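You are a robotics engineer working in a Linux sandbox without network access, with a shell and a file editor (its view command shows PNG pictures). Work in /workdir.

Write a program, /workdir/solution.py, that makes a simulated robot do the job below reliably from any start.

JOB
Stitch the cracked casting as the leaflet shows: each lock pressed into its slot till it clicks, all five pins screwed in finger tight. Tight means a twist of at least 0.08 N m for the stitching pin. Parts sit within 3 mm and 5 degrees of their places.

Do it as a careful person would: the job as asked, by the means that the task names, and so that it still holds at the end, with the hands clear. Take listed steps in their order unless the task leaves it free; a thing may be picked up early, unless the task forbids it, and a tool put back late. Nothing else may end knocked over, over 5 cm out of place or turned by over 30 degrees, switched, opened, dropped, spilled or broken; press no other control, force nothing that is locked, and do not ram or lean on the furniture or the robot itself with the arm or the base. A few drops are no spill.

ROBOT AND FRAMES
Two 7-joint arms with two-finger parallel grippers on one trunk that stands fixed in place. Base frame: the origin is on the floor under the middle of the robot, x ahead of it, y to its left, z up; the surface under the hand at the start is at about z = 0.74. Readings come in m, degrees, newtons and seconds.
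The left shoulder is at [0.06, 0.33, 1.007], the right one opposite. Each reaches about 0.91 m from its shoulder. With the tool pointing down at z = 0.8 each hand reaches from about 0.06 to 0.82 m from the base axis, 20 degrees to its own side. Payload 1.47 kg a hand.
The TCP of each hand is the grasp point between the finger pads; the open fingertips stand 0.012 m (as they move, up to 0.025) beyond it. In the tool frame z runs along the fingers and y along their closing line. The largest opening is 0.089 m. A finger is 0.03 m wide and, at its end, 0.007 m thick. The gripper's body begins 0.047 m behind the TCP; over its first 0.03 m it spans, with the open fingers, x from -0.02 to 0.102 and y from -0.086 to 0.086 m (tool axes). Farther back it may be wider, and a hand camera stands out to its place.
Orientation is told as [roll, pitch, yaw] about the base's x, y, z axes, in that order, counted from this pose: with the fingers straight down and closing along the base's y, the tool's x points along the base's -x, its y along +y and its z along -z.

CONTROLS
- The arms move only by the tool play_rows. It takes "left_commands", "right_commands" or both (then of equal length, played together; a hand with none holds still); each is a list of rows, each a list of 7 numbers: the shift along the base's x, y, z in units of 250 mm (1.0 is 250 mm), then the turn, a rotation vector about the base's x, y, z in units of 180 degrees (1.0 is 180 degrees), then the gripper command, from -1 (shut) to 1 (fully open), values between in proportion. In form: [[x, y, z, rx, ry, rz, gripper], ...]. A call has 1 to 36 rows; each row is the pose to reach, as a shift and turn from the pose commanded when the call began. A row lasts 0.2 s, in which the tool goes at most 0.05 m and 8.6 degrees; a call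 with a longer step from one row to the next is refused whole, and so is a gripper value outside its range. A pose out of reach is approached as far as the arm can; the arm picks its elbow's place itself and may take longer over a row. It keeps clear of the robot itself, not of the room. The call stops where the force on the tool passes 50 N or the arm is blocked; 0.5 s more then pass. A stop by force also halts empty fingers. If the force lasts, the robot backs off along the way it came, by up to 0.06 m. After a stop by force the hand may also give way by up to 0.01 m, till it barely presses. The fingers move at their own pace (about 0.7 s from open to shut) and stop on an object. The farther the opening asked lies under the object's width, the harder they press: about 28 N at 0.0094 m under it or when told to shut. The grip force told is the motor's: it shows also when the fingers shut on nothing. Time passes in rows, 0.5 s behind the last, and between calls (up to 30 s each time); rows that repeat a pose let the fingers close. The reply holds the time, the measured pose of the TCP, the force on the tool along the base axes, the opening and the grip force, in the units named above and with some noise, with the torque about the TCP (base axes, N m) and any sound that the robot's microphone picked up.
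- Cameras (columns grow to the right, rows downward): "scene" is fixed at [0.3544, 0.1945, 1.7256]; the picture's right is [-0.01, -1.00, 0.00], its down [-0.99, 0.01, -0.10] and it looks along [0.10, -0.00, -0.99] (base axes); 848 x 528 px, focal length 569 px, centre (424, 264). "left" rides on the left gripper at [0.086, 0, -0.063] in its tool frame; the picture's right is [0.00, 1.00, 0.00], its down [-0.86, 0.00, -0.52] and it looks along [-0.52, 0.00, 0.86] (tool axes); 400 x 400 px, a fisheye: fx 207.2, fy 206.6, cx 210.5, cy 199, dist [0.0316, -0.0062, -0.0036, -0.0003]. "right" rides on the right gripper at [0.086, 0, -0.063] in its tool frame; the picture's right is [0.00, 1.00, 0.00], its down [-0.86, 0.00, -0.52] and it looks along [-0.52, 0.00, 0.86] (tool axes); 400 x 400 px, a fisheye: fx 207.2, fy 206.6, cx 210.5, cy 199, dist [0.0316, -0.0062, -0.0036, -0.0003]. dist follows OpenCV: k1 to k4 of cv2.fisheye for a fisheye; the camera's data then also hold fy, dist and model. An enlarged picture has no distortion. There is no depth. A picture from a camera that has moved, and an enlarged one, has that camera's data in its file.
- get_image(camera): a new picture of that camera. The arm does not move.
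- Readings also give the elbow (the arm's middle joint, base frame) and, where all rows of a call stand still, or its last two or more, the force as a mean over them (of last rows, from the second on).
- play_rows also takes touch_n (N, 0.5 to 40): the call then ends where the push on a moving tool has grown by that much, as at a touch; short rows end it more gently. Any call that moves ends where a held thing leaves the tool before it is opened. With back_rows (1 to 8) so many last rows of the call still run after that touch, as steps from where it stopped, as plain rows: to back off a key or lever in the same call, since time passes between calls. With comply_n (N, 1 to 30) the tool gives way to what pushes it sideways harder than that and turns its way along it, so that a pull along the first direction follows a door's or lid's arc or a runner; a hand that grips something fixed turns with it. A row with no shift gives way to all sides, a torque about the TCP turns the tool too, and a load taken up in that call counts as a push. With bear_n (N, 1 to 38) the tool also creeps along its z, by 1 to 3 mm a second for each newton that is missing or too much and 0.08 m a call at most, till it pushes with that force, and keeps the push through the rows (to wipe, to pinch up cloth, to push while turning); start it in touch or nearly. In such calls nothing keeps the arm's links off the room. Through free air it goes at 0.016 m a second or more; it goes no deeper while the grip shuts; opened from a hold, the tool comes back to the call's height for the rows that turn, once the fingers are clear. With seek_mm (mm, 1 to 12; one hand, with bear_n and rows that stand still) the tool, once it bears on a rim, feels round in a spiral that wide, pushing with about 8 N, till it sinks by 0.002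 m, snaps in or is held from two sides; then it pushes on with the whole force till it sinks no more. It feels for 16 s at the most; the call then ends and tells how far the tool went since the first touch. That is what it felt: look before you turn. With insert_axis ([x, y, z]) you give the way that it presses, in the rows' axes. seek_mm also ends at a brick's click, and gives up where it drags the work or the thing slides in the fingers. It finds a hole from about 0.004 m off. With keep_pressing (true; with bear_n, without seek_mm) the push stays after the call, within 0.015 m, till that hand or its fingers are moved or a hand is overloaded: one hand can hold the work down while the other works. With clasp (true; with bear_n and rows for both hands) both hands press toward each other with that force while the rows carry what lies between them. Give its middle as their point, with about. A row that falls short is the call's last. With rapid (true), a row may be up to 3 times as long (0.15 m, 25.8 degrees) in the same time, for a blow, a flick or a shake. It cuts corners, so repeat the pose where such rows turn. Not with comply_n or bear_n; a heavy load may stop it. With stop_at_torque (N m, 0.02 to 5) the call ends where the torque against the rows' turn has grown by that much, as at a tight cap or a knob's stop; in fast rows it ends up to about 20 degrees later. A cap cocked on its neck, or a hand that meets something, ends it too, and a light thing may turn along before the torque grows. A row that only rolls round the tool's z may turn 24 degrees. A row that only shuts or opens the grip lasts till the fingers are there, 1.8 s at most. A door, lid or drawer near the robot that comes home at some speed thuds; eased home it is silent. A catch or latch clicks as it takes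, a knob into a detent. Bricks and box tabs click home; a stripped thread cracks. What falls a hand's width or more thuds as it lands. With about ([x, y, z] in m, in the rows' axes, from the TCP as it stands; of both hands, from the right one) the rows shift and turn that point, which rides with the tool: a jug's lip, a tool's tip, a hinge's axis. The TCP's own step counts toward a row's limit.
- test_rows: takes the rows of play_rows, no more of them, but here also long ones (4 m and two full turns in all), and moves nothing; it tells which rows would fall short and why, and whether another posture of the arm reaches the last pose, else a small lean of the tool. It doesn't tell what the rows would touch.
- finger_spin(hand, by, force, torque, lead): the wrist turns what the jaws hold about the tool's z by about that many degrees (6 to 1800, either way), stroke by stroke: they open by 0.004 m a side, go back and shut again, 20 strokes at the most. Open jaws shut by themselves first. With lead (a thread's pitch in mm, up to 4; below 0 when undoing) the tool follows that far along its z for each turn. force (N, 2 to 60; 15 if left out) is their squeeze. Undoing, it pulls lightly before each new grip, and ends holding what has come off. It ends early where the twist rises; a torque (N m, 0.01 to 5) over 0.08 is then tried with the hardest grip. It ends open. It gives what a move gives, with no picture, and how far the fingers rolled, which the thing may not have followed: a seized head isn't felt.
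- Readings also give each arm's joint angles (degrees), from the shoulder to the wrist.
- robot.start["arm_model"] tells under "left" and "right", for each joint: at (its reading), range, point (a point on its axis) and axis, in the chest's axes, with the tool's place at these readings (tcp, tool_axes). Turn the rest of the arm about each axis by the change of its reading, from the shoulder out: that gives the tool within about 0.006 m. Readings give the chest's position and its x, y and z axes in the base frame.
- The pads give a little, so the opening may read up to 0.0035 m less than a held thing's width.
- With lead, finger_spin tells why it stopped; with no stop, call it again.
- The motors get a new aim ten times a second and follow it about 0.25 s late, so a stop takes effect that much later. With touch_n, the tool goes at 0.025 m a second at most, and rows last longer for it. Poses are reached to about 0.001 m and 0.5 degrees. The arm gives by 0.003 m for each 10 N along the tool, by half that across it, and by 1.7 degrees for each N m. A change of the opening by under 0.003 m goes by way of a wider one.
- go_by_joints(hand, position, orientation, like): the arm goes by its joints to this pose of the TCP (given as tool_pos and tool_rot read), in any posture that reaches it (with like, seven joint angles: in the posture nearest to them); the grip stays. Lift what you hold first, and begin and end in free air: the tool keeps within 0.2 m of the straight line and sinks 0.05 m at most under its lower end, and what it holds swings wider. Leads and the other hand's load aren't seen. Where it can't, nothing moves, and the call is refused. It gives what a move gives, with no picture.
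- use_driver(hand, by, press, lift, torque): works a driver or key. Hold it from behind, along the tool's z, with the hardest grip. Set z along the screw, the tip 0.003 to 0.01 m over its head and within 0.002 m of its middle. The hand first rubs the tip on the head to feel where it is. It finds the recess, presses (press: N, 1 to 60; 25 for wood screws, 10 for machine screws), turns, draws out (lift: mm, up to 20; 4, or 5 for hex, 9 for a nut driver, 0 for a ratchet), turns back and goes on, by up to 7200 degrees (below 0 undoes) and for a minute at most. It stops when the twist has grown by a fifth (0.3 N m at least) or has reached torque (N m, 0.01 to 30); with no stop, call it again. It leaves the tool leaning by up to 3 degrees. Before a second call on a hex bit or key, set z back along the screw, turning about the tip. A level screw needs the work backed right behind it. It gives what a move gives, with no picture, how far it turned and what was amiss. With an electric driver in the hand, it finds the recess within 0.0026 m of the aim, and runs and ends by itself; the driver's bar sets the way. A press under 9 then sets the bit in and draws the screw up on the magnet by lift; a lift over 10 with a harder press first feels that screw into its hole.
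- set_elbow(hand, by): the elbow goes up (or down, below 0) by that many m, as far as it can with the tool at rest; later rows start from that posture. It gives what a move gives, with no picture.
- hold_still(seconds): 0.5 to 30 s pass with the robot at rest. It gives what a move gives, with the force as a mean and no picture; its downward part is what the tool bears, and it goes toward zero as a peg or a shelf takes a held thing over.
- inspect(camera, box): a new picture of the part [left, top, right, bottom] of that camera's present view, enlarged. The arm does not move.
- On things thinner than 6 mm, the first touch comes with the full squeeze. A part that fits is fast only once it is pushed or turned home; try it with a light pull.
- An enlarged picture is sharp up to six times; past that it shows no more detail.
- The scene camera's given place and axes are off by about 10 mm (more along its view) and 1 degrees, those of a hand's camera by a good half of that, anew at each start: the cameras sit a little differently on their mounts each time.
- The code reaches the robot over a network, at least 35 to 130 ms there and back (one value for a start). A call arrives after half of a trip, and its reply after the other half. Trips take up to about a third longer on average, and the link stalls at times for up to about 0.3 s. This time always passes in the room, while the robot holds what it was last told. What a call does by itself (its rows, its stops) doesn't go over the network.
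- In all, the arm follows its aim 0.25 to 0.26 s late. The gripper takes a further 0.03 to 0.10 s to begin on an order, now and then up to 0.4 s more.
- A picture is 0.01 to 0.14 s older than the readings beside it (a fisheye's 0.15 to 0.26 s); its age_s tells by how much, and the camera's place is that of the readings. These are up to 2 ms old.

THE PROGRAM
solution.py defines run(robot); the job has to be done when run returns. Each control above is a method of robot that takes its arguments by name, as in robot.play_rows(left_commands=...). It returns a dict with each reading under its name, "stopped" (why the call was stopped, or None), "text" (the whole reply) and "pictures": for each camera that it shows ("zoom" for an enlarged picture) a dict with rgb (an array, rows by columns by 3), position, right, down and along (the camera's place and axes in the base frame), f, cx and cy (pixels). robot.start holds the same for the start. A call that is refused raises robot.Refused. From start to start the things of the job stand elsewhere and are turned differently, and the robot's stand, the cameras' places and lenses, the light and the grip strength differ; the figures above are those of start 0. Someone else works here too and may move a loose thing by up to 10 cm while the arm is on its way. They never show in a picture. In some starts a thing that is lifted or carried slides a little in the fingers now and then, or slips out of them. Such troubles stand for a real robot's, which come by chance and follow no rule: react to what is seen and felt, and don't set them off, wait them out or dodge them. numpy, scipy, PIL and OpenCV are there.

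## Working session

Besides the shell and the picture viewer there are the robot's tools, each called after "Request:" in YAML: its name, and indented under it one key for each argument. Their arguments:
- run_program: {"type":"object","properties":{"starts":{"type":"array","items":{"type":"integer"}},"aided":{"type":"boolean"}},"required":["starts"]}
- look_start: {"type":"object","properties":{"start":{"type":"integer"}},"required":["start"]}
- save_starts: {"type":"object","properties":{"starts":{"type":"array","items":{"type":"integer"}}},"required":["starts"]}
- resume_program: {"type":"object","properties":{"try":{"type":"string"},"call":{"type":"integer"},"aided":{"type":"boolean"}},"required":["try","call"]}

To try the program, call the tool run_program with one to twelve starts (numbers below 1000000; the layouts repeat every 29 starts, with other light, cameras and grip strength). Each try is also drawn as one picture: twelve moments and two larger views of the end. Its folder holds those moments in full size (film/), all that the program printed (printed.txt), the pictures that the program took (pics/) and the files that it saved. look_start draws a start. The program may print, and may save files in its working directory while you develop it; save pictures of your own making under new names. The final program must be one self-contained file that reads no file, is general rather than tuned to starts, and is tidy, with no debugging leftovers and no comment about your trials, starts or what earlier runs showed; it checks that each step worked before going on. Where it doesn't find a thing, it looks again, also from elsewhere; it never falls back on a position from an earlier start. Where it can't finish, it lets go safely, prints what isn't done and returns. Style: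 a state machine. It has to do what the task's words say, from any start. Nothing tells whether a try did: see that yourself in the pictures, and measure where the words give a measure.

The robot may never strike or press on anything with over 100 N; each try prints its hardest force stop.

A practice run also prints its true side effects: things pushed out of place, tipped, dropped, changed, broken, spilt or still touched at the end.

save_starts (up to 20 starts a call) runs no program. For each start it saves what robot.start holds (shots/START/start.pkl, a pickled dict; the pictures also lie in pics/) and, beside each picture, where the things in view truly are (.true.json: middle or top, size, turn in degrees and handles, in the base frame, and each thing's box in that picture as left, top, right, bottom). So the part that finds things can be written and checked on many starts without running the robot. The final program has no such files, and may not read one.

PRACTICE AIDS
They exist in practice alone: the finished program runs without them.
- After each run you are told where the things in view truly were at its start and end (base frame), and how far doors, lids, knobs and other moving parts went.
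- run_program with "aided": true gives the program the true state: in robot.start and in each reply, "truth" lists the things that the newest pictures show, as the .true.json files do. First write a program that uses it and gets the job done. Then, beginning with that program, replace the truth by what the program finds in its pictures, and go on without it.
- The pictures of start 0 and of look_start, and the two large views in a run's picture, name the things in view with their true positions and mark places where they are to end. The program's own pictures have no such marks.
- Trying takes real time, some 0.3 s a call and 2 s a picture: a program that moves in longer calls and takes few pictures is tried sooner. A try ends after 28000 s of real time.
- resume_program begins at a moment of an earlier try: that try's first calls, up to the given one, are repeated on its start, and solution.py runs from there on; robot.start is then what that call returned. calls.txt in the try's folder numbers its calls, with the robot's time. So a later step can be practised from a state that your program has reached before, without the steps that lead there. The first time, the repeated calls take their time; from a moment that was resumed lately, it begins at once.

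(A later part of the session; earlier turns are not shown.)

```bash
cd /workdir; sed -n 1,290p src/i_job.py
```

```text
# ---------------------------------------------------------------------------- the job

class State(Enum):
    MAKE_ROOM = auto()
    FIND_CASTING = auto()
    CALIBRATE = auto()
    SEARCH = auto()
    CHOOSE = auto()
    EXAMINE = auto()
    PICK = auto()
    CARRY = auto()
    ALIGN = auto()
    INSERT = auto()
    SET_DOWN = auto()
    PRESS = auto()
    PULL = auto()
    REGRIP = auto()
    SCREW = auto()
    VERIFY = auto()
    RECOVER = auto()
    LEAVE = auto()
    END = auto()


class Job:
    """The state machine. Each state is the method of its name, which returns the next state."""

    def __init__(self, robot):
        self.hands = [Hand(robot, "left"), Hand(robot, "right")]
        self.hand = self.lead = self.hands[0]  # the one at work, and the one nearer to the casting
        self.bench = Bench()
        self.grip = self.place = self.seat = None  # the part in work, where it goes, and the seat in work
        self.holding = self.casting_seen = False
        self.lost_at = None  # where a part was last known to be before it went astray
        self.failed, self.tries, self.confirmed = [], Counter(), set()

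    def run(self):
        state = State.MAKE_ROOM
        while state is not State.END:
            try:
                state = getattr(self, state.name.lower())()
            except (Trouble, ArithmeticError, ValueError, cv2.error) as trouble:
                print(f"{state.name}: {trouble}")
                self.tries["troubles"] += 1
                if state is State.LEAVE:
                    state = State.END
                else:
                    state = State.RECOVER if self.tries["troubles"] < TROUBLES_MAX else State.LEAVE
        left = [seat.name for seat in SEATS if seat not in self.bench.done]
        print("Not done: " + ", ".join(left) if left else "All six locks are pressed in and all five pins are tight.")

    # Moves that several states make

    def count(self, what):
        self.tries[what] += 1
        return self.tries[what]

    def check_hold(self):
        if self.holding and self.hand.opening < 0.55 * min(self.grip.width, HEAD_FLATS):
            self.holding, self.lost_at = False, self.hand.tool[:3, 3]
            raise Trouble(f"the {self.grip.part.shape.name} has slipped out")

    def travel(self, goal, opening=None, then=()):
        """Go to a pose through free air. Empty fingers take this opening, if one is given."""
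        hand = self.hand
        load = apply(self.grip.held, self.grip.part.shape.skin) if self.holding else None
        stay = self.holding or opening is None
        needs = (goal, round(hand.opening if stay else opening, 3), self.bench.obstacles(), load, then)
        route = None if hand.flipped and tool_lean(goal) < 20 else plan_route(hand, *needs)
        if route is None and not hand.at_ease:
            hand.unwind()
            self.check_hold()
            route = plan_route(hand, *needs)
        if route is None:
            raise Trouble(f"the {hand.side} hand has no clear way to {goal[:3, 3].round(3)}")
        hand.asked = hand.asked if stay else opening
        stopped = hand.follow(route)
        self.check_hold()
        if distance(hand.tool, goal) > 0.015 or np.linalg.norm(turn_between(hand.tool, goal)) > 6:
            raise Trouble(f"the {hand.side} hand did not arrive ({stopped})")

    def withdraw(self, height):
        self.hand.move(self.hand.within_reach(lifted(self.hand.tool, height), 0.002), 0.02)
        self.check_hold()

    def let_go(self):
        if self.hand.asked < self.hand.opening - 0.002:
            self.hand.grip(min(self.hand.opening + 0.01, OPENING_MAX))
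        self.holding = False

    def close_on(self, tool, width, name):
        """Come down on a pose with open fingers, and shut them on something of this width."""
        hand = self.hand
        above = lifted(tool, max((hand.tool - tool)[2, 3] - 0.004, 0.0))
        stopped = hand.follow(sweep(hand.tool, above, step=0.005) + sweep(above, tool, step=0.005), touch_n=6)
        if stopped and distance(hand.tool, tool) > 0.0025:
            raise Trouble(f"the fingers met something on their way to the {name}")
        if not stopped:
            hand.settle(tool, np.zeros(3), 0.0009)
        hand.grip(0.0)
        if not width - 0.004 < hand.opening < width + 0.0035:
            raise Trouble(f"the fingers shut to {1000 * hand.opening:.0f} mm, not on the {name}")

    def park(self):
        self.travel(pose([0.33, 0.5 * self.hand.sign, 1.05], tool_axes(-90 * self.hand.sign)))

    def take_hand(self, hand):
        if hand is not self.hand and not self.holding:
            self.park()
            self.hand = hand

    def overview(self, spot, side, height=0.25):
        """A wide view from over a spot, with the camera on the gripper's left (1) or right (-1)."""
        hand = self.hand
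        tool = hand.within_reach(pose([spot[0], spot[1] - 0.075 * side, TABLE + height], tool_axes(-90 * side, 10)))
        for _ in range(10):
            if gripper_gap(tool, OPENING_MAX, self.bench.obstacles()) < 0.02:
                tool = hand.pulled(tool, 0.02)
        self.travel(tool, OPENING_MAX)
        hand.steady()
        return hand.look()

    def open_seats(self):
        """The empty seats of the leaflet's present step."""
        shape = next(seat.shape for seat in SEATS if seat not in self.bench.done)
        return [seat for seat in SEATS if seat.shape is shape and seat not in self.bench.filled]

    def plan_fetch(self, hand, part, bound=math.inf):
        rests = mat_rests(self.bench, hand, self.lead, part)
        return plan_grip(self.bench, hand, part, self.open_seats(), rests, self.failed, bound)

    def resume(self):
        """The state in which the work goes on."""
        if not self.casting_seen:
            return State.FIND_CASTING
        if self.holding:
            return State.CARRY if self.count("carry") < 7 else State.SET_DOWN
        return State.SEARCH if self.bench.missing() else State.CHOOSE

    # Finding things

    def make_room(self):
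        self.hand = self.hands[1]
        self.park()
        self.hand = self.lead
        return State.FIND_CASTING

    def find_casting(self):
        bench, top = self.bench, TABLE + CASTING_HEIGHT
        for x, y in ((0.55, 0.22), (0.55, 0.0), (0.55, 0.45), (0.42, 0.15)):
            view = self.overview((x, y * self.hand.sign), self.hand.sign)
            score, casting = match_casting(view, np.array([*view.camera[:2, 3], top]), 0.3, range(0, 360, 6), 0.003)
            if score > 0.45:
                near = self.overview((min(casting[0, 3], 0.62), casting[1, 3] + 0.05 * self.hand.sign), self.hand.sign)
                score, casting = match_casting(near, casting[:3, 3], 0.04, heading(casting[:3, 0]) + np.arange(-5, 6), 0.002)
                if score > 0.5:
                    bench.casting, self.casting_seen = casting, True
                    self.lead = min(self.hands, key=lambda hand: np.linalg.norm(casting[:3, 3] - hand.shoulder))
                    if self.hand.lens.calibrated and bench.track_casting(self.hand.look(casting[:3, 3], 0.12)):
                        return self.resume()
                    balance_colours(self.hand.lens, [view, near], [casting, casting])
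                    bench.map_out(view)
                    bench.map_out(near)
                    return State.CALIBRATE
        self.take_hand(self.hands[self.hand is self.hands[0]])
        raise Trouble("the casting is not to be seen")

    def calibrate(self):
        """Fit the camera's mount to close views of the casting from several sides."""
        hand, bench, views = self.hand, self.bench, []
        extra = 17 * (self.count(("calibrate", hand.side)) - 1)
        for yaw, pitch, along in ((-90, 0, 0.05), (180, 0, 0.06), (180, -15, 0), (180, 20, 0), (180, 0, -0.06), (90, 0, -0.05)):
            target = bench.casting[:3, 3] + [0, along * hand.sign, 0]
            axes = tool_axes(hand.sign * (yaw + extra), pitch)
            tool = hand.within_reach(pose(target - 0.1 * axes[:, 2], axes))
            if gripper_gap(tool, 0.06, bench.obstacles()) > 0.015 and abs(hand.roll_at(tool)) < 150:
                self.travel(tool, 0.06)
                hand.steady()
                views.append(hand.look(target, 0.08))
        known = not hand.lens.calibrated and any(other.lens.calibrated for other in self.hands)
        casting = calibrate(hand.lens, views, bench.casting, 0.0003 if known else 0.012, bench.filled)
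        if casting is None:
            self.casting_seen = known
            raise Trouble(f"the {hand.side} camera's views of the casting do not agree")
        bench.casting = bench.casting if known else casting
        return self.resume()

    def fit_for_work(self, hand):
        return hand.lens.calibrated or self.tries["calibrate", hand.side] < 4

    def stations(self):
        """Where to look from, in turn: hand, spot, the camera's side, height, and whether to be thorough."""
        lead, other, sign = self.lead, self.hands[self.lead is self.hands[0]], self.lead.sign
        centre = self.bench.casting[:2, 3] + np.array([0.015, 0.025]) * (self.tries["search"] % 3 - 1)
        if self.lost_at is not None:
            for side in (self.hand.sign, -self.hand.sign):
                yield self.hand, self.lost_at[:2], side, 0.19, True
        for x, y in ((-0.02, -0.22), (-0.02, 0.02), (-0.02, 0.27)):
            yield lead, centre + [x, y * sign], sign * (1 if y > -0.1 else -1), 0.25, False
        for x, y in ((0.1, 0.3), (-0.14, 0.28), (-0.14, 0.0), (0.06, 0.03), (-0.14, -0.24)):
            yield lead, centre + [x, y * sign], sign * (1 if y > 0.01 else -1), 0.2, True
        for x, y in ((0.1, -0.28), (-0.1, -0.25), (0.0, -0.05)):
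            yield other, centre + [x, y * sign], -sign, 0.2, True

    def scan(self, view, thorough):
        """Look closely at whatever in a wide view may be a part that is missing."""
        bench = self.bench
        bench.forget_vanished(view)
        for colour, size in (("gold", 0.06), ("steel", 0.035)):
            seen = []
            while any(shape.colour == colour for shape in bench.missing()) and len(seen) < 16:
                spots = [spot for spot in bench.spots(view, colour, thorough)
                         if all(np.linalg.norm(spot - other) > 0.006 for other in seen)]
                if not spots:
                    break
                seen.append(spots[0])
                spot, close = spots[0], self.hand.look(spots[0], size)
                glimpse = bench.sight(colour, [close], spot, 0.022)
                if glimpse is not None and math.hypot(*(glimpse.middle - spot)[:2]) > 0.008:
                    spot, close = glimpse.middle, self.hand.look(glimpse.middle, size)
                bench.note(colour, close, spot, thorough)

    def search(self):
        """Look from one station after another till every part is known. At first, three are needed for the map."""
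        bench, first = self.bench, self.count("search") == 1
        for index, (hand, spot, side, height, thorough) in enumerate(self.stations()):
            if not bench.missing() and not (first and index < 3):
                break
            if self.fit_for_work(hand):
                self.take_hand(hand)
                if not hand.lens.calibrated:
                    return State.CALIBRATE
                try:
                    view = self.overview(spot, side, height)
                except Trouble as trouble:
                    print(f"SEARCH: {trouble}")
                    continue
                if first:
                    bench.map_out(view)
                self.scan(view, thorough)
        self.lost_at = None
        return State.CHOOSE

    def choose(self):
        """Take the leaflet's next step with the hand and the part that make it easiest."""
        bench = self.bench
        if len(bench.done) == len(SEATS):
            return State.LEAVE
        shape = next(seat.shape for seat in SEATS if seat not in bench.done)
        hands = sorted(filter(self.fit_for_work, self.hands), key=lambda hand: hand is not self.hand)
        unfinished = [(hand, seat) for hand in hands for seat in SEATS if seat in bench.filled - bench.done
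                      and reach_cost(hand, pose(seat.frame(bench.casting, -0.02)[:3, 3], tool_axes(180))) < 2]
        best = None
        for hand in hands:
            change = 0 if hand is self.hand else 4 if hand.lens.calibrated else 7
            if best is None and any(other is hand for other, _ in unfinished):
                self.seat = next(seat for other, seat in unfinished if other is hand)
                self.take_hand(hand)
                return State.CALIBRATE if not hand.lens.calibrated else State.REGRIP if shape is PIN else State.PRESS
            for part in bench.loose if self.open_seats() else ():
                if part.shape is shape:
                    grip = self.plan_fetch(hand, part, (math.inf if best is None else best.cost) - change)
                    best = best if grip is None else grip._replace(cost=grip.cost + change)
        if best is None:
            if self.count(("choose", len(bench.done))) > 2:
                return State.LEAVE
            bench.loose = [part for part in bench.loose if part.shape.colour != shape.colour]
            return State.SEARCH
        self.grip = best
        self.take_hand(best.hand)
        return State.EXAMINE if best.hand.lens.calibrated else State.CALIBRATE

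    def examine(self):
        """Look at the chosen part from over its grip; from a second place too unless it plainly stands there."""
        hand, bench, part = self.hand, self.bench, self.grip.part
        self.failed.append(self.grip.tool)
        self.travel(lifted(self.grip.tool, HOVER), self.grip.opening, [self.grip.tool])
        self.failed.pop()
        hand.steady()
        views = [hand.look(part.middle, part.shape.radius + 0.022)]
        found = bench.sight(part.shape.colour, views, part.middle, 0.016, [part])
        if found is None or not found.stands_on_mat or found.support < 0.62:
            across = hand.tool[:3, 1] * np.sign(hand.tool[:3, 1] @ (hand.shoulder - hand.tool[:3, 3]))
            self.travel(hand.within_reach(shifted(hand.tool, 0.05 * across + 0.02 * UP), 0.008))
            hand.steady()
            views.append(hand.look(part.middle, part.shape.radius + 0.03))
            found = bench.sight(part.shape.colour, views, part.middle, 0.026, [part])
        bench.forget(part)
```

```bash
cd /workdir; sed -n 291,560p src/i_job.py
```

```text
        if found is None or not found.sure:
            bench.doubted.append(part.middle)
            self.lost_at = part.middle
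            raise Trouble(f"the {part.shape.name} is not where it was")
        bench.loose.append(found)
        self.grip = self.plan_fetch(hand, found) if found.shape is part.shape else None
        if self.grip is None:
            raise Trouble(f"the {found.shape.name} here is not to be taken now")
        return State.PICK

    # Bringing a part to its seat

    def pick(self):
        hand, grip, hover = self.hand, self.grip, lifted(self.grip.tool, HOVER)
        self.failed.append(grip.tool)
        if (distance(hand.tool, hover) > 0.012 or np.linalg.norm(turn_between(hand.tool, hover)) > 7
                or abs(hand.opening - grip.opening) > 0.01):
            self.travel(hover, grip.opening, [grip.tool])
        self.bench.forget(grip.part)
        self.lost_at, hand.asked = grip.part.middle, grip.opening
        self.close_on(grip.tool, grip.width, grip.part.shape.name)
        held = shifted(grip.held, (inverse(hand.tool) @ grip.tool @ grip.held - grip.held)[:3, 3] * [1, 0, 1])
        self.grip = grip._replace(held=held)
        self.failed.pop()
        self.take_up()
        return State.CARRY

    def take_up(self):
        self.holding, self.lost_at, self.hand.clicked = True, None, False
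        self.tries["carry"] = self.tries["insert"] = self.tries["casting gone"] = 0
        self.withdraw(HOVER)

    def plan_onward(self):
        self.grip = self.grip._replace(tool=self.hand.tool)
        seats = self.open_seats() if self.tries["insert"] < 4 and self.tries["carry"] < 5 else []
        rests = mat_rests(self.bench, self.hand, self.lead, self.grip.part)
        self.place = plan_place(self.bench, self.grip, seats, rests, self.failed)
        if self.place is None:
            raise Trouble(f"there is nowhere to put the {self.grip.part.shape.name}")

    def carry(self):
        self.count("carry")
        self.plan_onward()
        place = self.place
        self.failed.append(place.tool)
        self.travel(shifted(place.tool, UP * (0.018 + (place.seat.depth if place.seat else 0))), then=[place.tool])
        self.failed.pop()
        return State.ALIGN

    def align(self):
        """See how the part lies in the fingers, and where the seat is, in one picture."""
        hand, bench, shape, before = self.hand, self.bench, self.grip.part.shape, self.place
        hand.steady()
        self.check_hold()
        expected = hand.tool @ self.grip.held
        view = hand.look(apply(expected, shape.middle) - 0.01 * UP, shape.radius + 0.02)
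        seen = locate_held(shape, expected, view, felt=self.tries["insert"] > 0)
        if seen.sure or (shape is PIN and seen.support > 0.55):
            self.grip = self.grip._replace(held=straightened(shape, inverse(view.tool) @ seen.frame))
        if before.seat and not bench.track_casting(view, [(shape, seen.frame)]) and self.count("casting gone") == 1:
            self.casting_seen = False
            raise Trouble("the casting is not where it was")
        self.plan_onward()
        if self.place.seat is not before.seat or np.linalg.norm(turn_between(hand.tool, self.place.tool)) > 25 or (
                math.hypot(*(self.place.tool - hand.tool)[:2, 3]) > 0.025):
            return State.CARRY if self.tries["carry"] < 7 else State.SET_DOWN
        return State.INSERT if self.place.seat else State.SET_DOWN

    def depth_of_held(self):
        """How far the held part reaches under the casting's top."""
        lowest = apply(self.hand.tool @ self.grip.held, self.grip.part.shape.skin)[:, 2].min()
        return self.bench.casting[2, 3] - lowest

    def insert(self):
        """Lower the part into its seat by feel."""
        hand, bench, shape, seat = self.hand, self.bench, self.grip.part.shape, self.place.seat
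        goal = self.place.tool
        self.count("insert")
        foot = apply(self.grip.held, shape.middle) + shape.half[2] * (-UP @ goal[:3, :3])
        above = shifted(goal, UP * (bench.casting[2, 3] - apply(goal, foot)[2] + 0.003))
        if not hand.move(above, 0.005, touch_n=5):
            hand.settle(above, foot, 0.0005)
            self.check_hold()
            hand.shift(-UP * ((hand.tool - goal)[2, 3] + 0.002 * (shape is PIN)), 0.0009, touch_n=9)
        self.check_hold()
        enough = 0.002 if shape is PIN else 0.003
        if -0.002 < self.depth_of_held() < enough and (shape is not PIN or tool_lean(hand.tool) < 5):
            hand.follow([hand.tool] * 3, bear_n=8, seek_mm=2, insert_axis=[0.0, 0.0, -1.0])
            self.check_hold()
        depth = self.depth_of_held()
        if depth < enough:
            print(f"INSERT: the {shape.name} stopped {1000 * depth:.1f} mm deep")
            frame = shifted(hand.tool @ self.grip.held, UP * (depth - np.clip(depth, 0, 0.0005)))
            self.grip = self.grip._replace(held=inverse(hand.tool) @ frame)
            hand.shift(UP * 0.01, 0.005)
            return State.ALIGN
        self.seat, self.holding = seat, False
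        bench.filled.add(seat)
        hand.relax()
        if shape is PIN and ready_to_screw(self.grip.held):
            return State.SCREW
        self.let_go()
        self.withdraw(0.04 if shape is PIN else 0.02)
        return State.CHOOSE if shape is PIN else State.PRESS

    def set_down(self):
        """Put the held part on the mat, to take it up again in a better grip."""
        hand, part, place = self.hand, self.grip.part, self.place
        if place is not None and place.seat is None and distance(hand.tool, place.tool) < 0.05:
            hand.move(shifted(place.tool, 0.006 * UP), 0.005, touch_n=4) or hand.move(
                shifted(place.tool, -0.0015 * UP), 0.001, touch_n=3)
        else:
            hand.shift(UP * (TABLE - hand.tool[2, 3]), 0.004, touch_n=4)
        self.check_hold()
        self.lost_at = apply(hand.tool @ self.grip.held, part.shape.middle)
        self.failed.append(hand.tool)
        self.let_go()
        self.withdraw(HOVER)
        return State.SEARCH if self.count("set down") < 30 else State.LEAVE

    # Making a part fast

    def press(self):
        """Press the lock home with the shut fingertips."""
        hand, bench, seat = self.hand, self.bench, self.seat
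        attempt, top = self.count(("press", seat)), bench.casting[2, 3] + LOCK_HEIGHT - SLOT_DEPTH
        yaws = heading(bench.casting[:3, 0]) + np.arange(0, 360, 90 if attempt > 2 else 180)
        above = plan_upright(bench, hand, seat, yaws, top + 0.013, 0.0)
        if above is None:
            raise Trouble(f"{seat.name} cannot be reached")
        if distance(hand.tool, above) < 0.015 and np.linalg.norm(turn_between(hand.tool, above)) < 5:
            hand.asked = 0.0
            hand.follow([above] * 3)
        else:
            self.travel(above, 0.0)
        pressed = hand.shift(-UP * 0.033, 0.0015, touch_n=min(14 + 6 * attempt, 34)) or hand.force[2] > 12
        height = hand.tool[2, 3] - fingertip(0.0) - top
        down = pressed and abs(height) < 0.0015
        if down and hand.clicked:
            self.confirmed.add(seat)
        self.withdraw(HOVER)
        return State.PULL if attempt % 2 == 0 and seat not in self.confirmed else State.VERIFY

    def pull(self):
        """Try a lock that does not click with a light pull. If it comes out, it may have been upside down."""
        hand, bench, seat = self.hand, self.bench, self.seat
        lock, opening = right_way_up(*self.see_seat()), 0.02
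        yaws = heading(bench.casting[:3, 0]) + np.array([0, 180])
        tool = plan_upright(bench, hand, seat, yaws, bench.casting[2, 3] + 0.002, opening)
        if tool is None:
            raise Trouble(f"{seat.name} cannot be reached")
        self.travel(lifted(tool, 0.025), opening)
        self.close_on(tool, 2 * LOBE_RADIUS, seat.name)
        self.grip = Grip(0, hand, lock, tool, 2 * LOBE_RADIUS, opening, inverse(hand.tool) @ lock.frame)
        if hand.shift(UP * 0.012, 0.001, touch_n=7) or hand.opening < LOBE_RADIUS:
            self.confirmed.add(seat)
            self.let_go()
            self.withdraw(HOVER)
            return State.VERIFY
        bench.filled.remove(seat)
        self.take_up()
        return State.CARRY

    def see_seat(self):
        """The part in the seat in work, and the view that shows it; where there is none, the seat is empty."""
        bench, seat = self.bench, self.seat
        self.hand.steady()
        middle = apply(bench.casting, [seat.x, seat.y, 0.012 if seat.shape is PIN else 0.004])
        view = self.hand.look(middle, seat.shape.radius + 0.02)
        tracked = bench.track_casting(view)
        part = locate_seated(seat, bench.casting, view)
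        if part.sure:
            return part, view
        self.casting_seen = tracked
        if self.count(("unseen", seat)) % 2 == 0:
            bench.filled.discard(seat)
            self.confirmed.discard(seat)
            self.lost_at = middle
        raise Trouble(f"{seat.name} does not show in its seat")

    def regrip(self):
        """Take a pin that stands in its hole by two flats, with the tool on its axis."""
        hand, bench, seat = self.hand, self.bench, self.seat
        top = seat.frame(bench.casting, seat.depth)[2, 3] + HEAD_HALF
        start = 130 - 60 * (self.tries["unseen", seat] % 3)
        tool = plan_upright(bench, hand, seat, range(0, 360, 15), top - 0.011, 0.03, start)
        if tool is None:
            raise Trouble(f"{seat.name} cannot be reached")
        self.travel(lifted(tool, 0.055), 0.03, [tool])
        pin, _ = self.see_seat()
        top = min(pin.frame[2, 3] + HEAD_HALF, top)
        tool = plan_upright(bench, hand, seat, heading(pin.frame[:3, 0]) + np.arange(0, 360, 60), top - 0.011, 0.03)
        if tool is None:
            raise Trouble(f"{seat.name} cannot be reached")
        self.travel(lifted(tool, 0.025))
        self.close_on(tool, HEAD_FLATS, seat.name)
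        return State.SCREW

    def screw(self):
        """Run the pin down in long strokes of the wrist, then tighten it."""
        hand, seat = self.hand, self.seat
        x, y, lowest = seat.frame(self.bench.casting, seat.home_depth)[:3, 3] + UP * (fingertip(HEAD_FLATS) - 0.005)
        height = max(hand.tool[2, 3], lowest)
        if self.count(("screw", seat)) > 5:
            return State.LEAVE
        for _ in range(11):
            angle = min(hand.roll + ROLL_LIMIT, 300.0)
            sink = min(height - lowest, THREAD_PITCH * angle / 360)
            if hand.twist(hand.tool, -angle, sink, stop_at_torque=0.06):
                break
            height -= sink
            hand.grip(0.024)
            hand.twist(pose([x, y, height], tool_axes(tool_yaw(hand.tool))), 60 * min((ROLL_LIMIT - hand.roll) // 60, 5))
            hand.grip(0.0)
            if hand.opening < 0.6 * HEAD_FLATS:
                break
        hand.grip(0.024)
        reply = hand.call("finger_spin", hand=hand.side, by=360, lead=1000 * THREAD_PITCH, torque=TIGHT_TORQUE)
        if "rose to the torque" in reply["text"]:
            self.confirmed.add(seat)
        hand.grip(0.026)
        self.withdraw(0.055)
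        return State.VERIFY

    def verify(self):
        """A part is done when it felt fast and is seen at its depth."""
        seat, (part, _) = self.seat, self.see_seat()
        rise = part.frame[2, 3] - seat.frame(self.bench.casting, seat.home_depth)[2, 3]
        if seat not in self.confirmed or abs(rise) > 0.002:
            raise Trouble(f"{seat.name} is not fast yet, {1000 * rise:.1f} mm over its place")
        self.bench.done.add(seat)
        self.hand.clicked = False
        return State.CHOOSE

    # When something has gone wrong, and at the end

    def get_clear(self):
        """Let go of what is not carried, and rise from the work."""
        if not self.holding:
            self.let_go()
        if self.hand.tool[2, 3] < TABLE + 0.11:
            self.withdraw(TABLE + 0.12 - self.hand.tool[2, 3])

    def recover(self):
        self.get_clear()
        return self.resume()

    def leave(self):
        if self.holding:
            self.set_down()
        self.get_clear()
        self.park()
        return State.END


def run(robot):
    Job(robot).run()
```

```bash
cd /workdir; cat dev/build.py; cat dev/trace.py; cat dev/brief.py; grep -n "cannot rise" runs/018_start15/log.txt | head
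```

```text
"""python3 dev/build.py [final | key=value ... | +extra.py]"""
import sys,glob
src=''.join(open(f).read() for f in sorted(glob.glob('/workdir/src/[a-z]_*.py')))
if sys.argv[1:]!=['final']:
    opt=dict(a.split('=',1) for a in sys.argv[1:] if not a.startswith('+'))
    src+=open('/workdir/dev/trace.py').read().replace('OPTIONS',repr(opt))
    for a in sys.argv[1:]:
        if a.startswith('+'): src+='\n'+open('/workdir/dev/'+a[1:]).read()
compile(src,'solution.py','exec'); open('/workdir/solution.py','w').write(src); print(len(src.splitlines()),'lines')


# ======================= development tracing (not part of the final file)
import pickle as _pk, time as _tm, traceback as _tb
_LOG = open('log.txt', 'w'); _T = [0.0]; _N = [0]; _OPT = dict(OPTIONS)
def _p(*a):
    print('%7.1f' % _T[0], *a, file=_LOG, flush=True)
def _f(F): return '(%.4f %.4f %.4f|%s)' % (*F[:3, 3], ' '.join('%.1f' % v for v in Rotation.from_matrix(F[:3, :3]).as_euler('xyz', degrees=True)))
def _s(r): return None if r is None else '%s %s like %.2f sup %.2f' % (r.shape.name, _f(r.frame), r.likeness, r.support)
_print = print
def print(*a, **k):
    _print(*a, **k)
    if 'file' not in k: _print('%7.1f' % _T[0], '!!!', *a, file=_LOG, flush=True)
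_call = Hand.call; _TRUTH = [None]
def _tcall(self, control, **kw):
    r = _call(self, control, **kw); _T[0] = r.get('t', _T[0]); _N[0] += 1; s = self.side
    if r.get('truth'): _TRUTH[0] = r['truth']
    extra = [l[:160] for l in r['text'].split('\n') if l and not l.startswith(('left_', 'right_', 'chest', 't:', 'left joints', 'right joints'))]
    if control in ('get_image', 'inspect'): return r
    if control == 'test_rows':
        if 'every row' not in r['text']: _p('   test', extra)
        return r
    n = len(kw.get(s + '_commands', []))
    _p('  ', _N[0], s[0], control[:5], n or '', {k: v for k, v in kw.items() if not k.endswith('commands') and k != 'hand' and k != 'seconds'} or '', r[s + '_tool_pos'], r[s + '_tool_rot'], 'w', r[s + '_grip_width'], 'F', r[s + '_wrist_force'], 'Mz', r[s + '_moment'][2], 'j7 %.0f/%.0f' % (self.roll, self.roll_at(self.tool)), extra or '')
    return r
Hand.call = _tcall
_look = Hand.look; _V = [0]
def _tlook(self, point=None, radius=0.0):
    v = _look(self, point, radius); _V[0] += 1; v.n = _V[0]
    pic = dict(v.picture); pic['rgb'] = cv2.imencode('.png', np.ascontiguousarray(pic['rgb']))[1]
    _pk.dump(dict(pic=pic, tool=v.tool, opening=v.opening, lens=dict(self.lens.__dict__), point=point, side=self.side, truth=_TRUTH[0], state=_STATE[0], t=_T[0]), open('v%03d.pkl' % v.n, 'wb'))
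    _p('   look', v.n, 'call', _N[0], None if point is None else np.round(point, 3))
    return v
Hand.look = _tlook
def _near(r):
    if r is None or not _TRUTH[0]: return ''
    c = [t for t in _TRUTH[0] if 'stitching' in t['name']]
    if not c: return ''
    t = min(c, key=lambda t: np.linalg.norm(t['centre'] - r.middle))
    return 'TRUE %s err %s yaw %s tilt %s' % (t['name'][:6], np.round(1000 * (r.middle - t['centre']), 1), t['yaw'], t['tilt'])
def _wrap(name, show):
    g = globals()[name]
    def w(*a, **k):
        t = _tm.process_time(); r = g(*a, **k); _p('   ' + name, show(r, a), '%.1fs' % (_tm.process_time() - t)); return r
    globals()[name] = w
_wrap('locate', lambda r, a: (_s(r), _near(r)))
_wrap('locate_held', lambda r, a: (_s(r), 'moved', np.round(1000 * (r.frame - a[1])[:3, 3] @ a[2].tool[:3, :3], 1).tolist(), np.round(turn_between(a[1], r.frame) @ a[2].tool[:3, :3], 1).tolist(), _near(r)))
_wrap('locate_seated', lambda r, a: (_s(r), _near(r)))
_wrap('match_casting_near', lambda r, a: round(r[0], 2))
_wrap('refit_casting', lambda r, a: None if r is None else (np.round(1000 * (r - a[1])[:3, 3], 2).tolist(), round(turn_between(a[1], r)[2], 2)))
_wrap('calibrate', lambda r, a: None if r is None else (_f(r), _f(inverse(a[0].given) @ a[0].mount), a[0].gains))
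_STATE = [None]
def _state(name):
    g = getattr(Job, name)
    def w(self):
        _STATE[0] = name; b = self.bench; t = _tm.process_time()
        _p('==', name.upper(), self.hand.side, 'call', _N[0], 'done', len(b.done))
        _pk.dump(dict(casting=b.casting, leaflet=b.leaflet, mat=b.mat and tuple(b.mat), rack=b.rack and tuple(b.rack), loose=[(p.shape.name, p.frame) for p in b.loose], filled=[SEATS.index(s) for s in b.filled], done=[SEATS.index(s) for s in b.done], lenses=[dict(h.lens.__dict__) for h in self.hands], hand=self.hand.side), open('b%04d_%s.pkl' % (_N[0], name), 'wb')) if name in ('choose', 'search', 'recover') else None
        try: r = g(self)
        except Trouble: raise
        except Exception: _p(_tb.format_exc()); raise
        if name in ('search', 'find_casting'): _p('   map', 'casting', _f(b.casting), 'leaflet', b.leaflet is not None and _f(b.leaflet), 'rack', b.rack and _f(b.rack.frame), 'mat', b.mat and (_f(b.mat.frame), b.mat.half), 'missing', [(s.name, n) for s, n in b.missing().items()])
        if name in ('choose', 'examine') and r in (State.EXAMINE, State.PICK):
            G = self.grip; _p('   grip', G.hand.side, _s(G.part), 'cost %.1f width %.4f open %.3f pitch %.0f bank %.0f held' % (G.cost, G.width, G.opening, math.degrees(math.atan2(G.tool[2, 0], -G.tool[2, 2])), math.degrees(math.asin(G.tool[2, 1]))), np.round(1000 * G.held[:3, 3], 1), 'cpu %.1f' % (_tm.process_time() - t))
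        if name in ('carry', 'align') and self.place: _p('   place', self.place.seat and self.place.seat.name, 'cost %.1f' % self.place.cost, _f(self.place.tool))
        if _OPT.get('stop') and eval(_OPT['stop'], globals(), dict(job=self, name=name, b=b)): return State.LEAVE if name != 'leave' else r
        return r
    setattr(Job, name, w)
for _st in State:
    if _st is not State.END: _state(_st.name.lower())
"""python3 dev/brief.py RUNGLOB : one line for each part's handling, and all troubles"""
import sys,glob,re
for f in sorted(glob.glob('/workdir/runs/%s/log.txt'%sys.argv[1])):
    print('#####',f.split('/')[-2]); line=''; L=open(f).read().split('\n')
    for l in L:
        m=re.match(r'\s*([\d.]+) == (\w+) (\w+) call (\d+)',l)
        if m:
            t,st,h,c=m.groups()
            if st=='CHOOSE': print(line); line='%4.0f c%s %s'%(float(t),c,h[0])
            elif st not in('EXAMINE','PICK','CARRY','ALIGN','INSERT','PRESS','VERIFY','SCREW'): line+=' '+st
        elif '   grip ' in l:
            m=re.search(r'grip (\w)\w+ (\w+).*?\|(\S+) (\S+) .*cost (\S+) width (\S+) open (\S+) pitch (\S+) bank (\S+)',l); g=' [%s %s%s c%s p%s b%s]'%(m[1],m[2],'' if abs(float(m[3]))+abs(float(m[4]))<3 else ' tilt'+m[3],m[5],m[8],m[9])
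            line=re.sub(r' \[[^\[]*\]$','',line)+g
        elif 'locate_held' in l:
            m=re.search(r"sup (\S+)', 'moved', \[(.*?)\], \[(.*?)\]",l); line+=' held(%s|%s|%s)'%(m[1],m[2].replace(',',''),m[3].replace(',',''))
        elif 'seek_mm' in l: line+=' SEEK'
        elif 'heard' in l: line+=' '+re.search(r"heard: ([^'\"]*)",l)[1]
        elif '!!!' in l: line+=' <<'+l.split('!!! ')[1]+'>>'
        elif 'Traceback' in l: line+=' TRACEBACK'
    print(line, 'end', L[-2][:8])
330:  567.9 !!! SEARCH: the left hand cannot rise
334:  570.2 !!! SEARCH: the left hand cannot rise
338:  572.5 !!! SEARCH: the left hand cannot rise
342:  574.7 !!! SEARCH: the left hand cannot rise
346:  577.0 !!! SEARCH: the left hand cannot rise
350:  579.3 !!! SEARCH: the left hand cannot rise
```

```bash
cd /workdir; ls runs/018_start15 | head -20; awk '{print NR": "$0}' runs/018_start15/log.txt | cut -c1-260 | sed -n 1,400p | grep -n -i -E "rise|force|SET_DOWN" | head -40
```

```text
b0040_search.pkl
b0072_choose.pkl
b0095_search.pkl
b0101_choose.pkl
b0131_search.pkl
b0136_choose.pkl
b0160_search.pkl
b0166_choose.pkl
b0189_search.pkl
b0194_choose.pkl
b0202_recover.pkl
b0203_search.pkl
b0213_choose.pkl
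b0235_search.pkl
b0264_choose.pkl
b0273_recover.pkl
b0274_search.pkl
b0279_choose.pkl
b0303_search.pkl
b0381_search.pkl
125:125:   171.5 == SET_DOWN left call 91 done 0
173:173:   254.1 == SET_DOWN left call 127 done 0
175:175:   258.8    129 l play_ 7 {'touch_n': 3} [0.4373, 0.2523, 0.7669] [0.3, -0.2, 116.1] w 0.016 F [-0.7, -0.7, 0.4] Mz -0.01 j7 -47/-52 ["stopped in row 7 (left hand): the force on the tool changed by as much as was asked; the commanded pose now lies on the r
214:214:   328.7 == SET_DOWN left call 156 done 0
216:216:   333.2    158 l play_ 8 {'touch_n': 3} [0.4382, 0.2215, 0.7671] [0.1, -0.3, 116.1] w 0.0162 F [-0.3, 0.0, 0.1] Mz 0.02 j7 -32/-48 ["stopped in row 8 (left hand): the force on the tool changed by as much as was asked; the commanded pose now lies on the ro
255:255:   405.2 == SET_DOWN left call 185 done 0
257:257:   409.8    187 l play_ 7 {'touch_n': 3} [0.4374, 0.2395, 0.7628] [0.0, -35.1, -90.0] w 0.0757 F [0.4, -0.8, -0.3] Mz 0.02 j7 76/82 ["stopped in row 7 (left hand): the force on the tool changed by as much as was asked; the commanded pose now lies on the ro
321:321:   557.1 == SET_DOWN left call 231 done 0
330:330:   567.9 !!! SEARCH: the left hand cannot rise
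334:334:   570.2 !!! SEARCH: the left hand cannot rise
338:338:   572.5 !!! SEARCH: the left hand cannot rise
342:342:   574.7 !!! SEARCH: the left hand cannot rise
346:346:   577.0 !!! SEARCH: the left hand cannot rise
350:350:   579.3 !!! SEARCH: the left hand cannot rise
```

```bash
cd /workdir; sed -n 290,375p runs/018_start15/log.txt | cut -c1-330
```

```text
  470.1    look 48 call 212 None
  470.1    look 49 call 213 [0.444 0.22  0.755]
  470.1    locate ('long lock (0.4370 0.2213 0.7480|180.0 0.0 -4.1) like 0.46 sup 0.60', 'TRUE long s err [ 0.  -0.7  0. ] yaw 85.0 tilt 180') 0.4s
  470.1    locate ('long lock (0.4370 0.2213 0.7480|180.0 0.0 -4.1) like 0.46 sup 0.60', 'TRUE long s err [ 0.  -0.7  0. ] yaw 85.0 tilt 180') 0.3s
  470.1    map casting (0.5819 0.1702 0.7660|0.0 0.0 0.2) leaflet (0.7379 0.1707 0.7400|0.0 0.0 0.0) rack (0.5946 -0.0657 0.7490|0.0 0.0 177.2) mat ('(0.6478 0.1924 0.7400|0.0 0.0 0.2)', array([0.298, 0.374, 0.   ])) missing []
  470.1 == CHOOSE left call 213 done 0
  470.1    grip left long lock (0.4370 0.2213 0.7480|180.0 0.0 -4.1) like 0.46 sup 0.60 cost 49.2 width 0.0760 open 0.089 pitch 55 bank 0 held [-7.9  0.  15.8] cpu 70.9
  470.1 == EXAMINE left call 213 done 0
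  506.1    215 l play_ 26  [0.4378, 0.2307, 0.8292] [0.1, 54.9, 86.3] w 0.089 F [0.4, 0.3, -0.7] Mz 0.01 j7 26/-108 
  507.1    216 l hold_   [0.438, 0.2302, 0.8294] [0.1, 54.9, 86.3] w 0.089 F [1.1, -1.4, -0.6] Mz 0.02 j7 26/-108 
  508.1    217 l hold_   [0.438, 0.2302, 0.8294] [0.1, 54.9, 86.3] w 0.089 F [-1.1, -1.1, 0.7] Mz -0.02 j7 26/-108 
  508.1    look 50 call 218 [0.437 0.221 0.748]
  508.1    locate ('long lock (0.4372 0.2225 0.7479|180.0 0.0 -4.7) like 0.37 sup 0.53', 'TRUE long s err [ 0.2  0.5 -0.1] yaw 85.0 tilt 180') 0.3s
  510.0    220 l play_ 2  [0.3882, 0.2328, 0.848] [-0.1, 54.8, 86.1] w 0.089 F [0.3, 0.1, 0.1] Mz 0.04 j7 21/-111 
  511.0    221 l hold_   [0.3884, 0.2326, 0.848] [-0.2, 54.8, 85.8] w 0.089 F [-1.2, -0.8, -0.5] Mz 0.01 j7 21/-111 
  511.0    look 51 call 222 [0.437 0.221 0.748]
  511.0    locate ('long lock (0.4378 0.2221 0.7481|180.0 0.0 -5.5) like 0.45 sup 0.53', 'TRUE long s err [0.8 0.1 0.1] yaw 85.0 tilt 180') 1.7s
  511.0    grip left long lock (0.4378 0.2221 0.7481|180.0 0.0 -5.5) like 0.45 sup 0.53 cost 48.3 width 0.0760 open 0.089 pitch 55 bank 0 held [-7.9  0.  15.8] cpu 37.0
  511.0 == PICK left call 222 done 0
  542.2    224 l play_ 2  [0.4384, 0.2312, 0.8292] [0.1, 55.2, 84.7] w 0.089 F [0.7, 0.0, 0.6] Mz -0.01 j7 26/-110 
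  545.5    225 l play_ 14 {'touch_n': 6} [0.4391, 0.2299, 0.7639] [-0.1, 54.8, 84.5] w 0.089 F [-0.4, -0.4, 0.3] Mz 0.05 j7 20/-110 
  547.0    226 l play_ 1  [0.439, 0.23, 0.7642] [0.1, 54.8, 84.7] w 0.0761 F [-0.3, -1.3, -0.3] Mz 0.01 j7 20/-110 
  548.3    227 l play_ 4  [0.4382, 0.2301, 0.8299] [0.1, 54.7, 84.7] w 0.0761 F [1.2, 0.1, -1.2] Mz 0.02 j7 26/-110 
  548.3 == CARRY left call 227 done 0
  556.0    229 l play_ 21  [0.451, 0.3499, 0.7803] [0.1, -34.8, -150.2] w 0.0761 F [0.2, -0.6, -0.2] Mz -0.02 j7 170/20 
  556.0    place None cost 36.8 (0.4513 0.3498 0.7639|-180.0 35.0 30.0)
  556.0 == ALIGN left call 229 done 0
  557.1    230 l hold_   [0.4509, 0.3502, 0.7804] [0.1, -34.7, -150.2] w 0.0761 F [1.1, 0.3, 0.7] Mz -0.04 j7 170/20 
  557.1    look 52 call 231 [0.437 0.342 0.762]
  557.1    locate_held ('long lock (0.4371 0.3422 0.7716|-90.4 0.1 120.1) like 0.97 sup 0.48', 'moved', [0.4, 0.0, 0.5], [-0.1, 0.1, -0.2], 'TRUE long s err [ 0.1  0.2 -0.4] yaw -82.0 tilt 90') 0.1s
  557.1    place None cost 35.7 (0.4513 0.3498 0.7639|-180.0 35.0 30.0)
  557.1 == SET_DOWN left call 231 done 0
  561.5    232 l play_ 3 {'touch_n': 4} [0.4518, 0.3491, 0.7691] [0.3, -35.0, -150.1] w 0.0761 F [0.2, 0.1, -0.9] Mz -0.01 j7 170/20 
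  563.4    233 l play_ 7 {'touch_n': 3} [0.4516, 0.3502, 0.764] [-0.2, -35.2, -149.8] w 0.0761 F [-0.6, -0.5, -1.3] Mz 0.01 j7 170/20 
  564.3    234 l play_ 1  [0.4516, 0.3501, 0.7641] [-0.2, -35.2, -149.8] w 0.0862 F [0.1, -0.5, 0.4] Mz -0.02 j7 170/20 
  565.7    235 l play_ 4  [0.4516, 0.3501, 0.8292] [-0.2, -35.2, -149.8] w 0.0862 F [1.0, -0.7, 0.1] Mz 0.0 j7 172/20 
  565.7 == SEARCH left call 235 done 0
  566.4    236 l play_ 1  [0.4491, 0.3494, 0.8585] [0.0, -34.6, -149.9] w 0.0862 F [0.0, -0.4, 0.7] Mz -0.03 j7 175/20 ['left hand out of reach, approached as far as the arm can: row 1 (row 1: joint 6, 7 at its end (1 is at the shoulder); short by 0.012 m and 0.0 degrees)']
  567.2    237 l play_ 3  [0.4474, 0.349, 0.868] [0.4, -34.3, -150.2] w 0.0862 F [0.1, -0.3, 0.3] Mz 0.0 j7 175/20 ['left hand out of reach, approached as far as the arm can: row 1 (row 1: joint 6, 7 at its end (1 is at the shoulder); short by 0.022 m and 0.0 degrees)']
  567.9    238 l play_ 1  [0.4476, 0.3492, 0.8679] [0.4, -34.3, -150.2] w 0.0862 F [0.4, 0.2, -0.5] Mz -0.03 j7 175/20 
  567.9 !!! SEARCH: the left hand cannot rise
  568.7    239 l play_ 1  [0.4471, 0.3505, 0.8687] [0.5, -34.3, -150.2] w 0.0862 F [0.3, 0.3, 0.6] Mz -0.01 j7 175/20 
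  569.4    240 l play_ 2  [0.4458, 0.3499, 0.8727] [0.5, -34.3, -150.2] w 0.0862 F [0.2, 0.1, 0.4] Mz 0.01 j7 175/20 ['left hand out of reach, approached as far as the arm can: row 1 (row 1: joint 6, 7 at its end (1 is at the shoulder); short by 0.038 m and 0.0 degrees)']
  570.2    241 l play_ 1  [0.4459, 0.3498, 0.8726] [0.4, -34.3, -150.2] w 0.0862 F [-0.4, -0.6, -1.0] Mz -0.01 j7 175/20 
  570.2 !!! SEARCH: the left hand cannot rise
  571.0    242 l play_ 1  [0.4459, 0.3499, 0.8726] [0.4, -34.3, -150.2] w 0.0862 F [0.5, -0.2, 0.6] Mz -0.01 j7 175/20 
  571.7    243 l play_ 2  [0.4449, 0.3503, 0.881] [0.9, -34.0, -151.0] w 0.0862 F [0.0, 0.2, -0.6] Mz -0.02 j7 174/19 ['left hand out of reach, approached as far as the arm can: row 1 (row 1: joint 6, 7 at its end (1 is at the shoulder); short by 0.029 m and 0.0 degrees)']
  572.5    244 l play_ 1  [0.445, 0.3503, 0.881] [0.9, -34.0, -151.0] w 0.0862 F [0.3, 0.6, -1.1] Mz 0.0 j7 174/19 
  572.5 !!! SEARCH: the left hand cannot rise
  573.2    245 l play_ 1  [0.445, 0.3503, 0.881] [0.9, -34.0, -151.0] w 0.0862 F [-1.2, -0.7, -0.3] Mz 0.01 j7 174/19 
  574.0    246 l play_ 2  [0.443, 0.3511, 0.8863] [1.0, -33.3, -151.0] w 0.0862 F [-1.0, 0.8, 0.7] Mz 0.0 j7 174/19 ['left hand out of reach, approached as far as the arm can: row 1 (row 1: joint 6, 7 at its end (1 is at the shoulder); short by 0.029 m and 0.0 degrees)']
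  574.7    247 l play_ 1  [0.4431, 0.351, 0.8864] [1.0, -33.3, -151.0] w 0.0862 F [-0.3, 0.3, 0.8] Mz -0.02 j7 174/19 
  574.7 !!! SEARCH: the left hand cannot rise
  575.5    248 l play_ 1  [0.443, 0.3509, 0.8864] [1.0, -33.3, -151.0] w 0.0862 F [0.5, -0.1, -1.1] Mz 0.01 j7 174/19 
  576.2    249 l play_ 2  [0.4417, 0.3502, 0.8904] [1.0, -33.3, -151.0] w 0.0862 F [-0.4, 0.5, 0.7] Mz 0.03 j7 174/19 ['left hand out of reach, approached as far as the arm can: row 1 (row 1: joint 6, 7 at its end (1 is at the shoulder); short by 0.026 m and 0.0 degrees)']
  577.0    250 l play_ 1  [0.4418, 0.3503, 0.8903] [1.0, -33.3, -151.0] w 0.0862 F [-0.1, 0.3, -0.4] Mz -0.01 j7 174/19 
  577.0 !!! SEARCH: the left hand cannot rise
  577.7    251 l play_ 1  [0.4418, 0.3503, 0.8903] [1.0, -33.3, -151.0] w 0.0862 F [0.1, -0.3, -0.1] Mz -0.02 j7 174/19 
  578.6    252 l play_ 2  [0.4409, 0.3512, 0.8951] [1.0, -33.2, -151.0] w 0.0862 F [-0.2, 0.9, 0.4] Mz 0.04 j7 176/19 ['left hand out of reach, approached as far as the arm can: row 1 (row 1: joint 6, 7 at its end (1 is at the shoulder); short by 0.027 m and 0.0 degrees)']
  579.3    253 l play_ 1  [0.4408, 0.3507, 0.8952] [1.0, -33.3, -151.0] w 0.0862 F [0.5, -1.9, 0.0] Mz -0.04 j7 176/19 
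  579.3 !!! SEARCH: the left hand cannot rise
  580.1    254 l play_ 1  [0.4408, 0.3507, 0.8952] [1.0, -33.3, -151.0] w 0.0862 F [-0.1, 0.0, 0.1] Mz 0.0 j7 176/19 
  580.8    255 l play_ 2  [0.439, 0.3513, 0.9022] [1.5, -33.0, -151.3] w 0.0862 F [0.8, -0.2, -0.6] Mz 0.02 j7 175/19 ['left hand out of reach, approached as far as the arm can: row 1 (row 1: joint 6, 7 at its end (1 is at the shoulder); short by 0.019 m and 0.0 degrees)']
  581.5    256 l play_ 1  [0.4392, 0.3513, 0.9021] [1.5, -33.0, -151.3] w 0.0862 F [-0.3, -0.4, 0.4] Mz 0.01 j7 175/19 
  586.6    257 l go_by  {'position': [0.42, 0.25, 1.0], 'orientation': [0, 0, 180], 'like': [0, -20, 0, 130, 0, 70, 0]} [0.4194, 0.2503, 0.9997] [-0.1, 0.1, -179.9] w 0.0862 F [0.4, -0.7, -0.2] Mz 0.04 j7 10/13 
  587.7    258 l hold_   [0.4197, 0.2505, 0.9997] [-0.1, 0.1, -179.9] w 0.0862 F [0.1, 0.4, 0.1] Mz -0.01 j7 10/13 
  590.9    260 l play_ 13  [0.4416, 0.3747, 0.9406] [0.2, 10.0, -90.2] w 0.0886 F [-0.1, -0.9, 0.7] Mz -0.02 j7 90/89 
  592.0    261 l hold_   [0.4413, 0.3745, 0.9402] [0.1, 9.8, -90.2] w 0.0886 F [0.3, 0.2, -0.5] Mz 0.0 j7 90/89 
  593.0    262 l hold_   [0.4414, 0.3745, 0.9402] [0.1, 9.8, -90.2] w 0.0886 F [0.1, -0.1, 0.3] Mz 0.0 j7 90/89 
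  593.0    look 53 call 263 None
  593.0    look 54 call 264 [0.447 0.354 0.755]
  593.0    locate ('long lock (0.4476 0.3505 0.7449|90.0 0.0 120.4) like 0.94 sup 0.90', 'TRUE long s err [-0.4 -0.5 -0.1] yaw 19.0 tilt 90') 0.3s
  593.0    locate ('long lock (0.4476 0.3505 0.7449|90.0 0.0 120.4) like 0.94 sup 0.90', 'TRUE long s err [-0.4 -0.5 -0.1] yaw 19.0 tilt 90') 0.2s
  593.0    map casting (0.5819 0.1702 0.7660|0.0 0.0 0.2) leaflet (0.7379 0.1707 0.7400|0.0 0.0 0.0) rack (0.5946 -0.0657 0.7490|0.0 0.0 177.2) mat ('(0.6478 0.1924 0.7400|0.0 0.0 0.2)', array([0.298, 0.374, 0.   ])) missing []
  593.0 == CHOOSE left call 264 done 0
  593.0    grip left long lock (0.4476 0.3505 0.7449|90.0 0.0 120.4) like 0.94 sup 0.90 cost 32.1 width 0.0760 open 0.089 pitch 55 bank 0 held [-10.5   0.   17.6] cpu 26.2
  593.0 == EXAMINE left call 264 done 0
  628.0    266 l play_ 33  [0.4555, 0.3556, 0.829] [-0.1, 54.9, 30.4] w 0.0886 F [-0.7, 0.3, 0.0] Mz 0.04 j7 -130/-162 
  629.0    267 l hold_   [0.4552, 0.3553, 0.8288] [-0.1, 55.1, 30.4] w 0.0886 F [0.3, 0.1, -0.9] Mz -0.01 j7 -130/-162 
  630.1    268 l hold_   [0.4552, 0.3553, 0.8288] [-0.1, 55.1, 30.4] w 0.0886 F [-0.6, 0.0, -0.4] Mz -0.01 j7 -130/-162 
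  630.1    look 55 call 269 [0.448 0.351 0.745]
  630.1    locate ('long lock (0.4479 0.3513 0.7446|90.0 0.0 120.5) like 0.62 sup 0.63', 'TRUE long s err [-0.1  0.3 -0.4] yaw 19.0 tilt 90') 0.3s
  632.4    271 l play_ 2  [0.4304, 0.3982, 0.8468] [-0.1, 55.1, 30.3] w 0.0886 F [0.6, 0.7, 0.0] Mz 0.0 j7 -134/-167 
  633.5    272 l hold_   [0.4305, 0.3982, 0.8468] [-0.1, 55.1, 30.3] w 0.0886 F [-0.3, -0.3, 0.2] Mz 0.0 j7 -134/-167 
  633.5    look 56 call 273 [0.448 0.351 0.745]
  633.5    locate (None, '') 1.5s
```

```bash
cd /workdir; grep -n -i -E "50 N|passed|blocked|overload|back" runs/018_start15/log.txt | cut -c1-400 | head; grep -n "stopped in" runs/018_start15/log.txt | grep -v "changed by as much" | grep -v "torque" | cut -c1-400 | head
```

```text
466:  784.7    look 77 call 350 None
568:  924.0    look 107 call 450 None
995: 1644.3    look 200 call 850 None
1774: 2754.6    look 374 call 1550 None
2444: 3607.1    2128 l play_ 23 {'touch_n': 34} [0.5804, 0.1899, 0.7972] [-0.4, 0.0, -179.8] w 0.0 F [-0.9, 0.5, 1.0] Mz -0.02 j7 28/15 ['stops so far: 1, the hardest at 50 N', 'stopped in row 21 (left hand): the force on the tool passed its limit at 50 N (the readings are from after the stop); the commanded pose is now the measured one']
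2445: 3608.5    2129 l play_ 4  [0.5798, 0.1908, 0.8623] [-0.4, 0.1, -179.8] w 0.0 F [1.0, 0.8, 0.1] Mz -0.01 j7 25/15 ['stops so far: 1, the hardest at 50 N']
2447: 3609.5    2130 l hold_   [0.5799, 0.1906, 0.8622] [-0.4, 0.1, -179.8] w 0.0 F [0.1, -0.6, -0.2] Mz 0.0 j7 25/15 ['stops so far: 1, the hardest at 50 N']
2454: 3613.1    2133 l play_ 13  [0.5645, 0.0252, 0.9894] [0.2, 10.0, 89.8] w 0.0888 F [-0.2, -0.1, -0.7] Mz -0.01 j7 -51/-63 ['stops so far: 1, the hardest at 50 N']
2455: 3614.2    2134 l hold_   [0.5644, 0.0252, 0.9894] [0.2, 10.0, 89.9] w 0.0888 F [-1.1, -0.6, 0.0] Mz 0.0 j7 -51/-63 ['stops so far: 1, the hardest at 50 N']
2457: 3620.1    2137 l play_ 25  [0.5607, 0.1144, 0.9901] [0.0, 9.8, -89.8] w 0.0888 F [-0.2, -0.1, -1.3] Mz -0.03 j7 125/117 ['stops so far: 1, the hardest at 50 N']
1661: 2604.1    1440 l play_ 3 {'bear_n': 8, 'seek_mm': 2, 'insert_axis': [0.0, 0.0, -1.0]} [0.58, 0.1916, 0.7914] [0.4, -1.2, -179.8] w 0.0098 F [1.1, -0.4, 0.4] Mz -0.02 j7 53/15 ['the left tool went since the first touch: [-0.0002, 0.0005, -0.0051]', 'stopped in row 3 (left hand): it sank and bears again, or is held from two sides; the commanded pose is now the measured one']
2278: 3386.9    1993 l play_ 3 {'bear_n': 8, 'seek_mm': 2, 'insert_axis': [0.0, 0.0, -1.0]} [0.5795, 0.1915, 0.791] [0.0, 0.1, -179.9] w 0.0103 F [0.7, -0.8, 0.2] Mz 0.05 j7 -0/15 ['the left tool went since the first touch: [-0.0006, -0.0002, -0.0059]', 'stopped in row 3 (left hand): it sank and bears again, or is held from two sides; the commanded pose is now the measured one']
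2444: 3607.1    2128 l play_ 23 {'touch_n': 34} [0.5804, 0.1899, 0.7972] [-0.4, 0.0, -179.8] w 0.0 F [-0.9, 0.5, 1.0] Mz -0.02 j7 28/15 ['stops so far: 1, the hardest at 50 N', 'stopped in row 21 (left hand): the force on the tool passed its limit at 50 N (the readings are from after the stop); the commanded pose is now the measured one']
```

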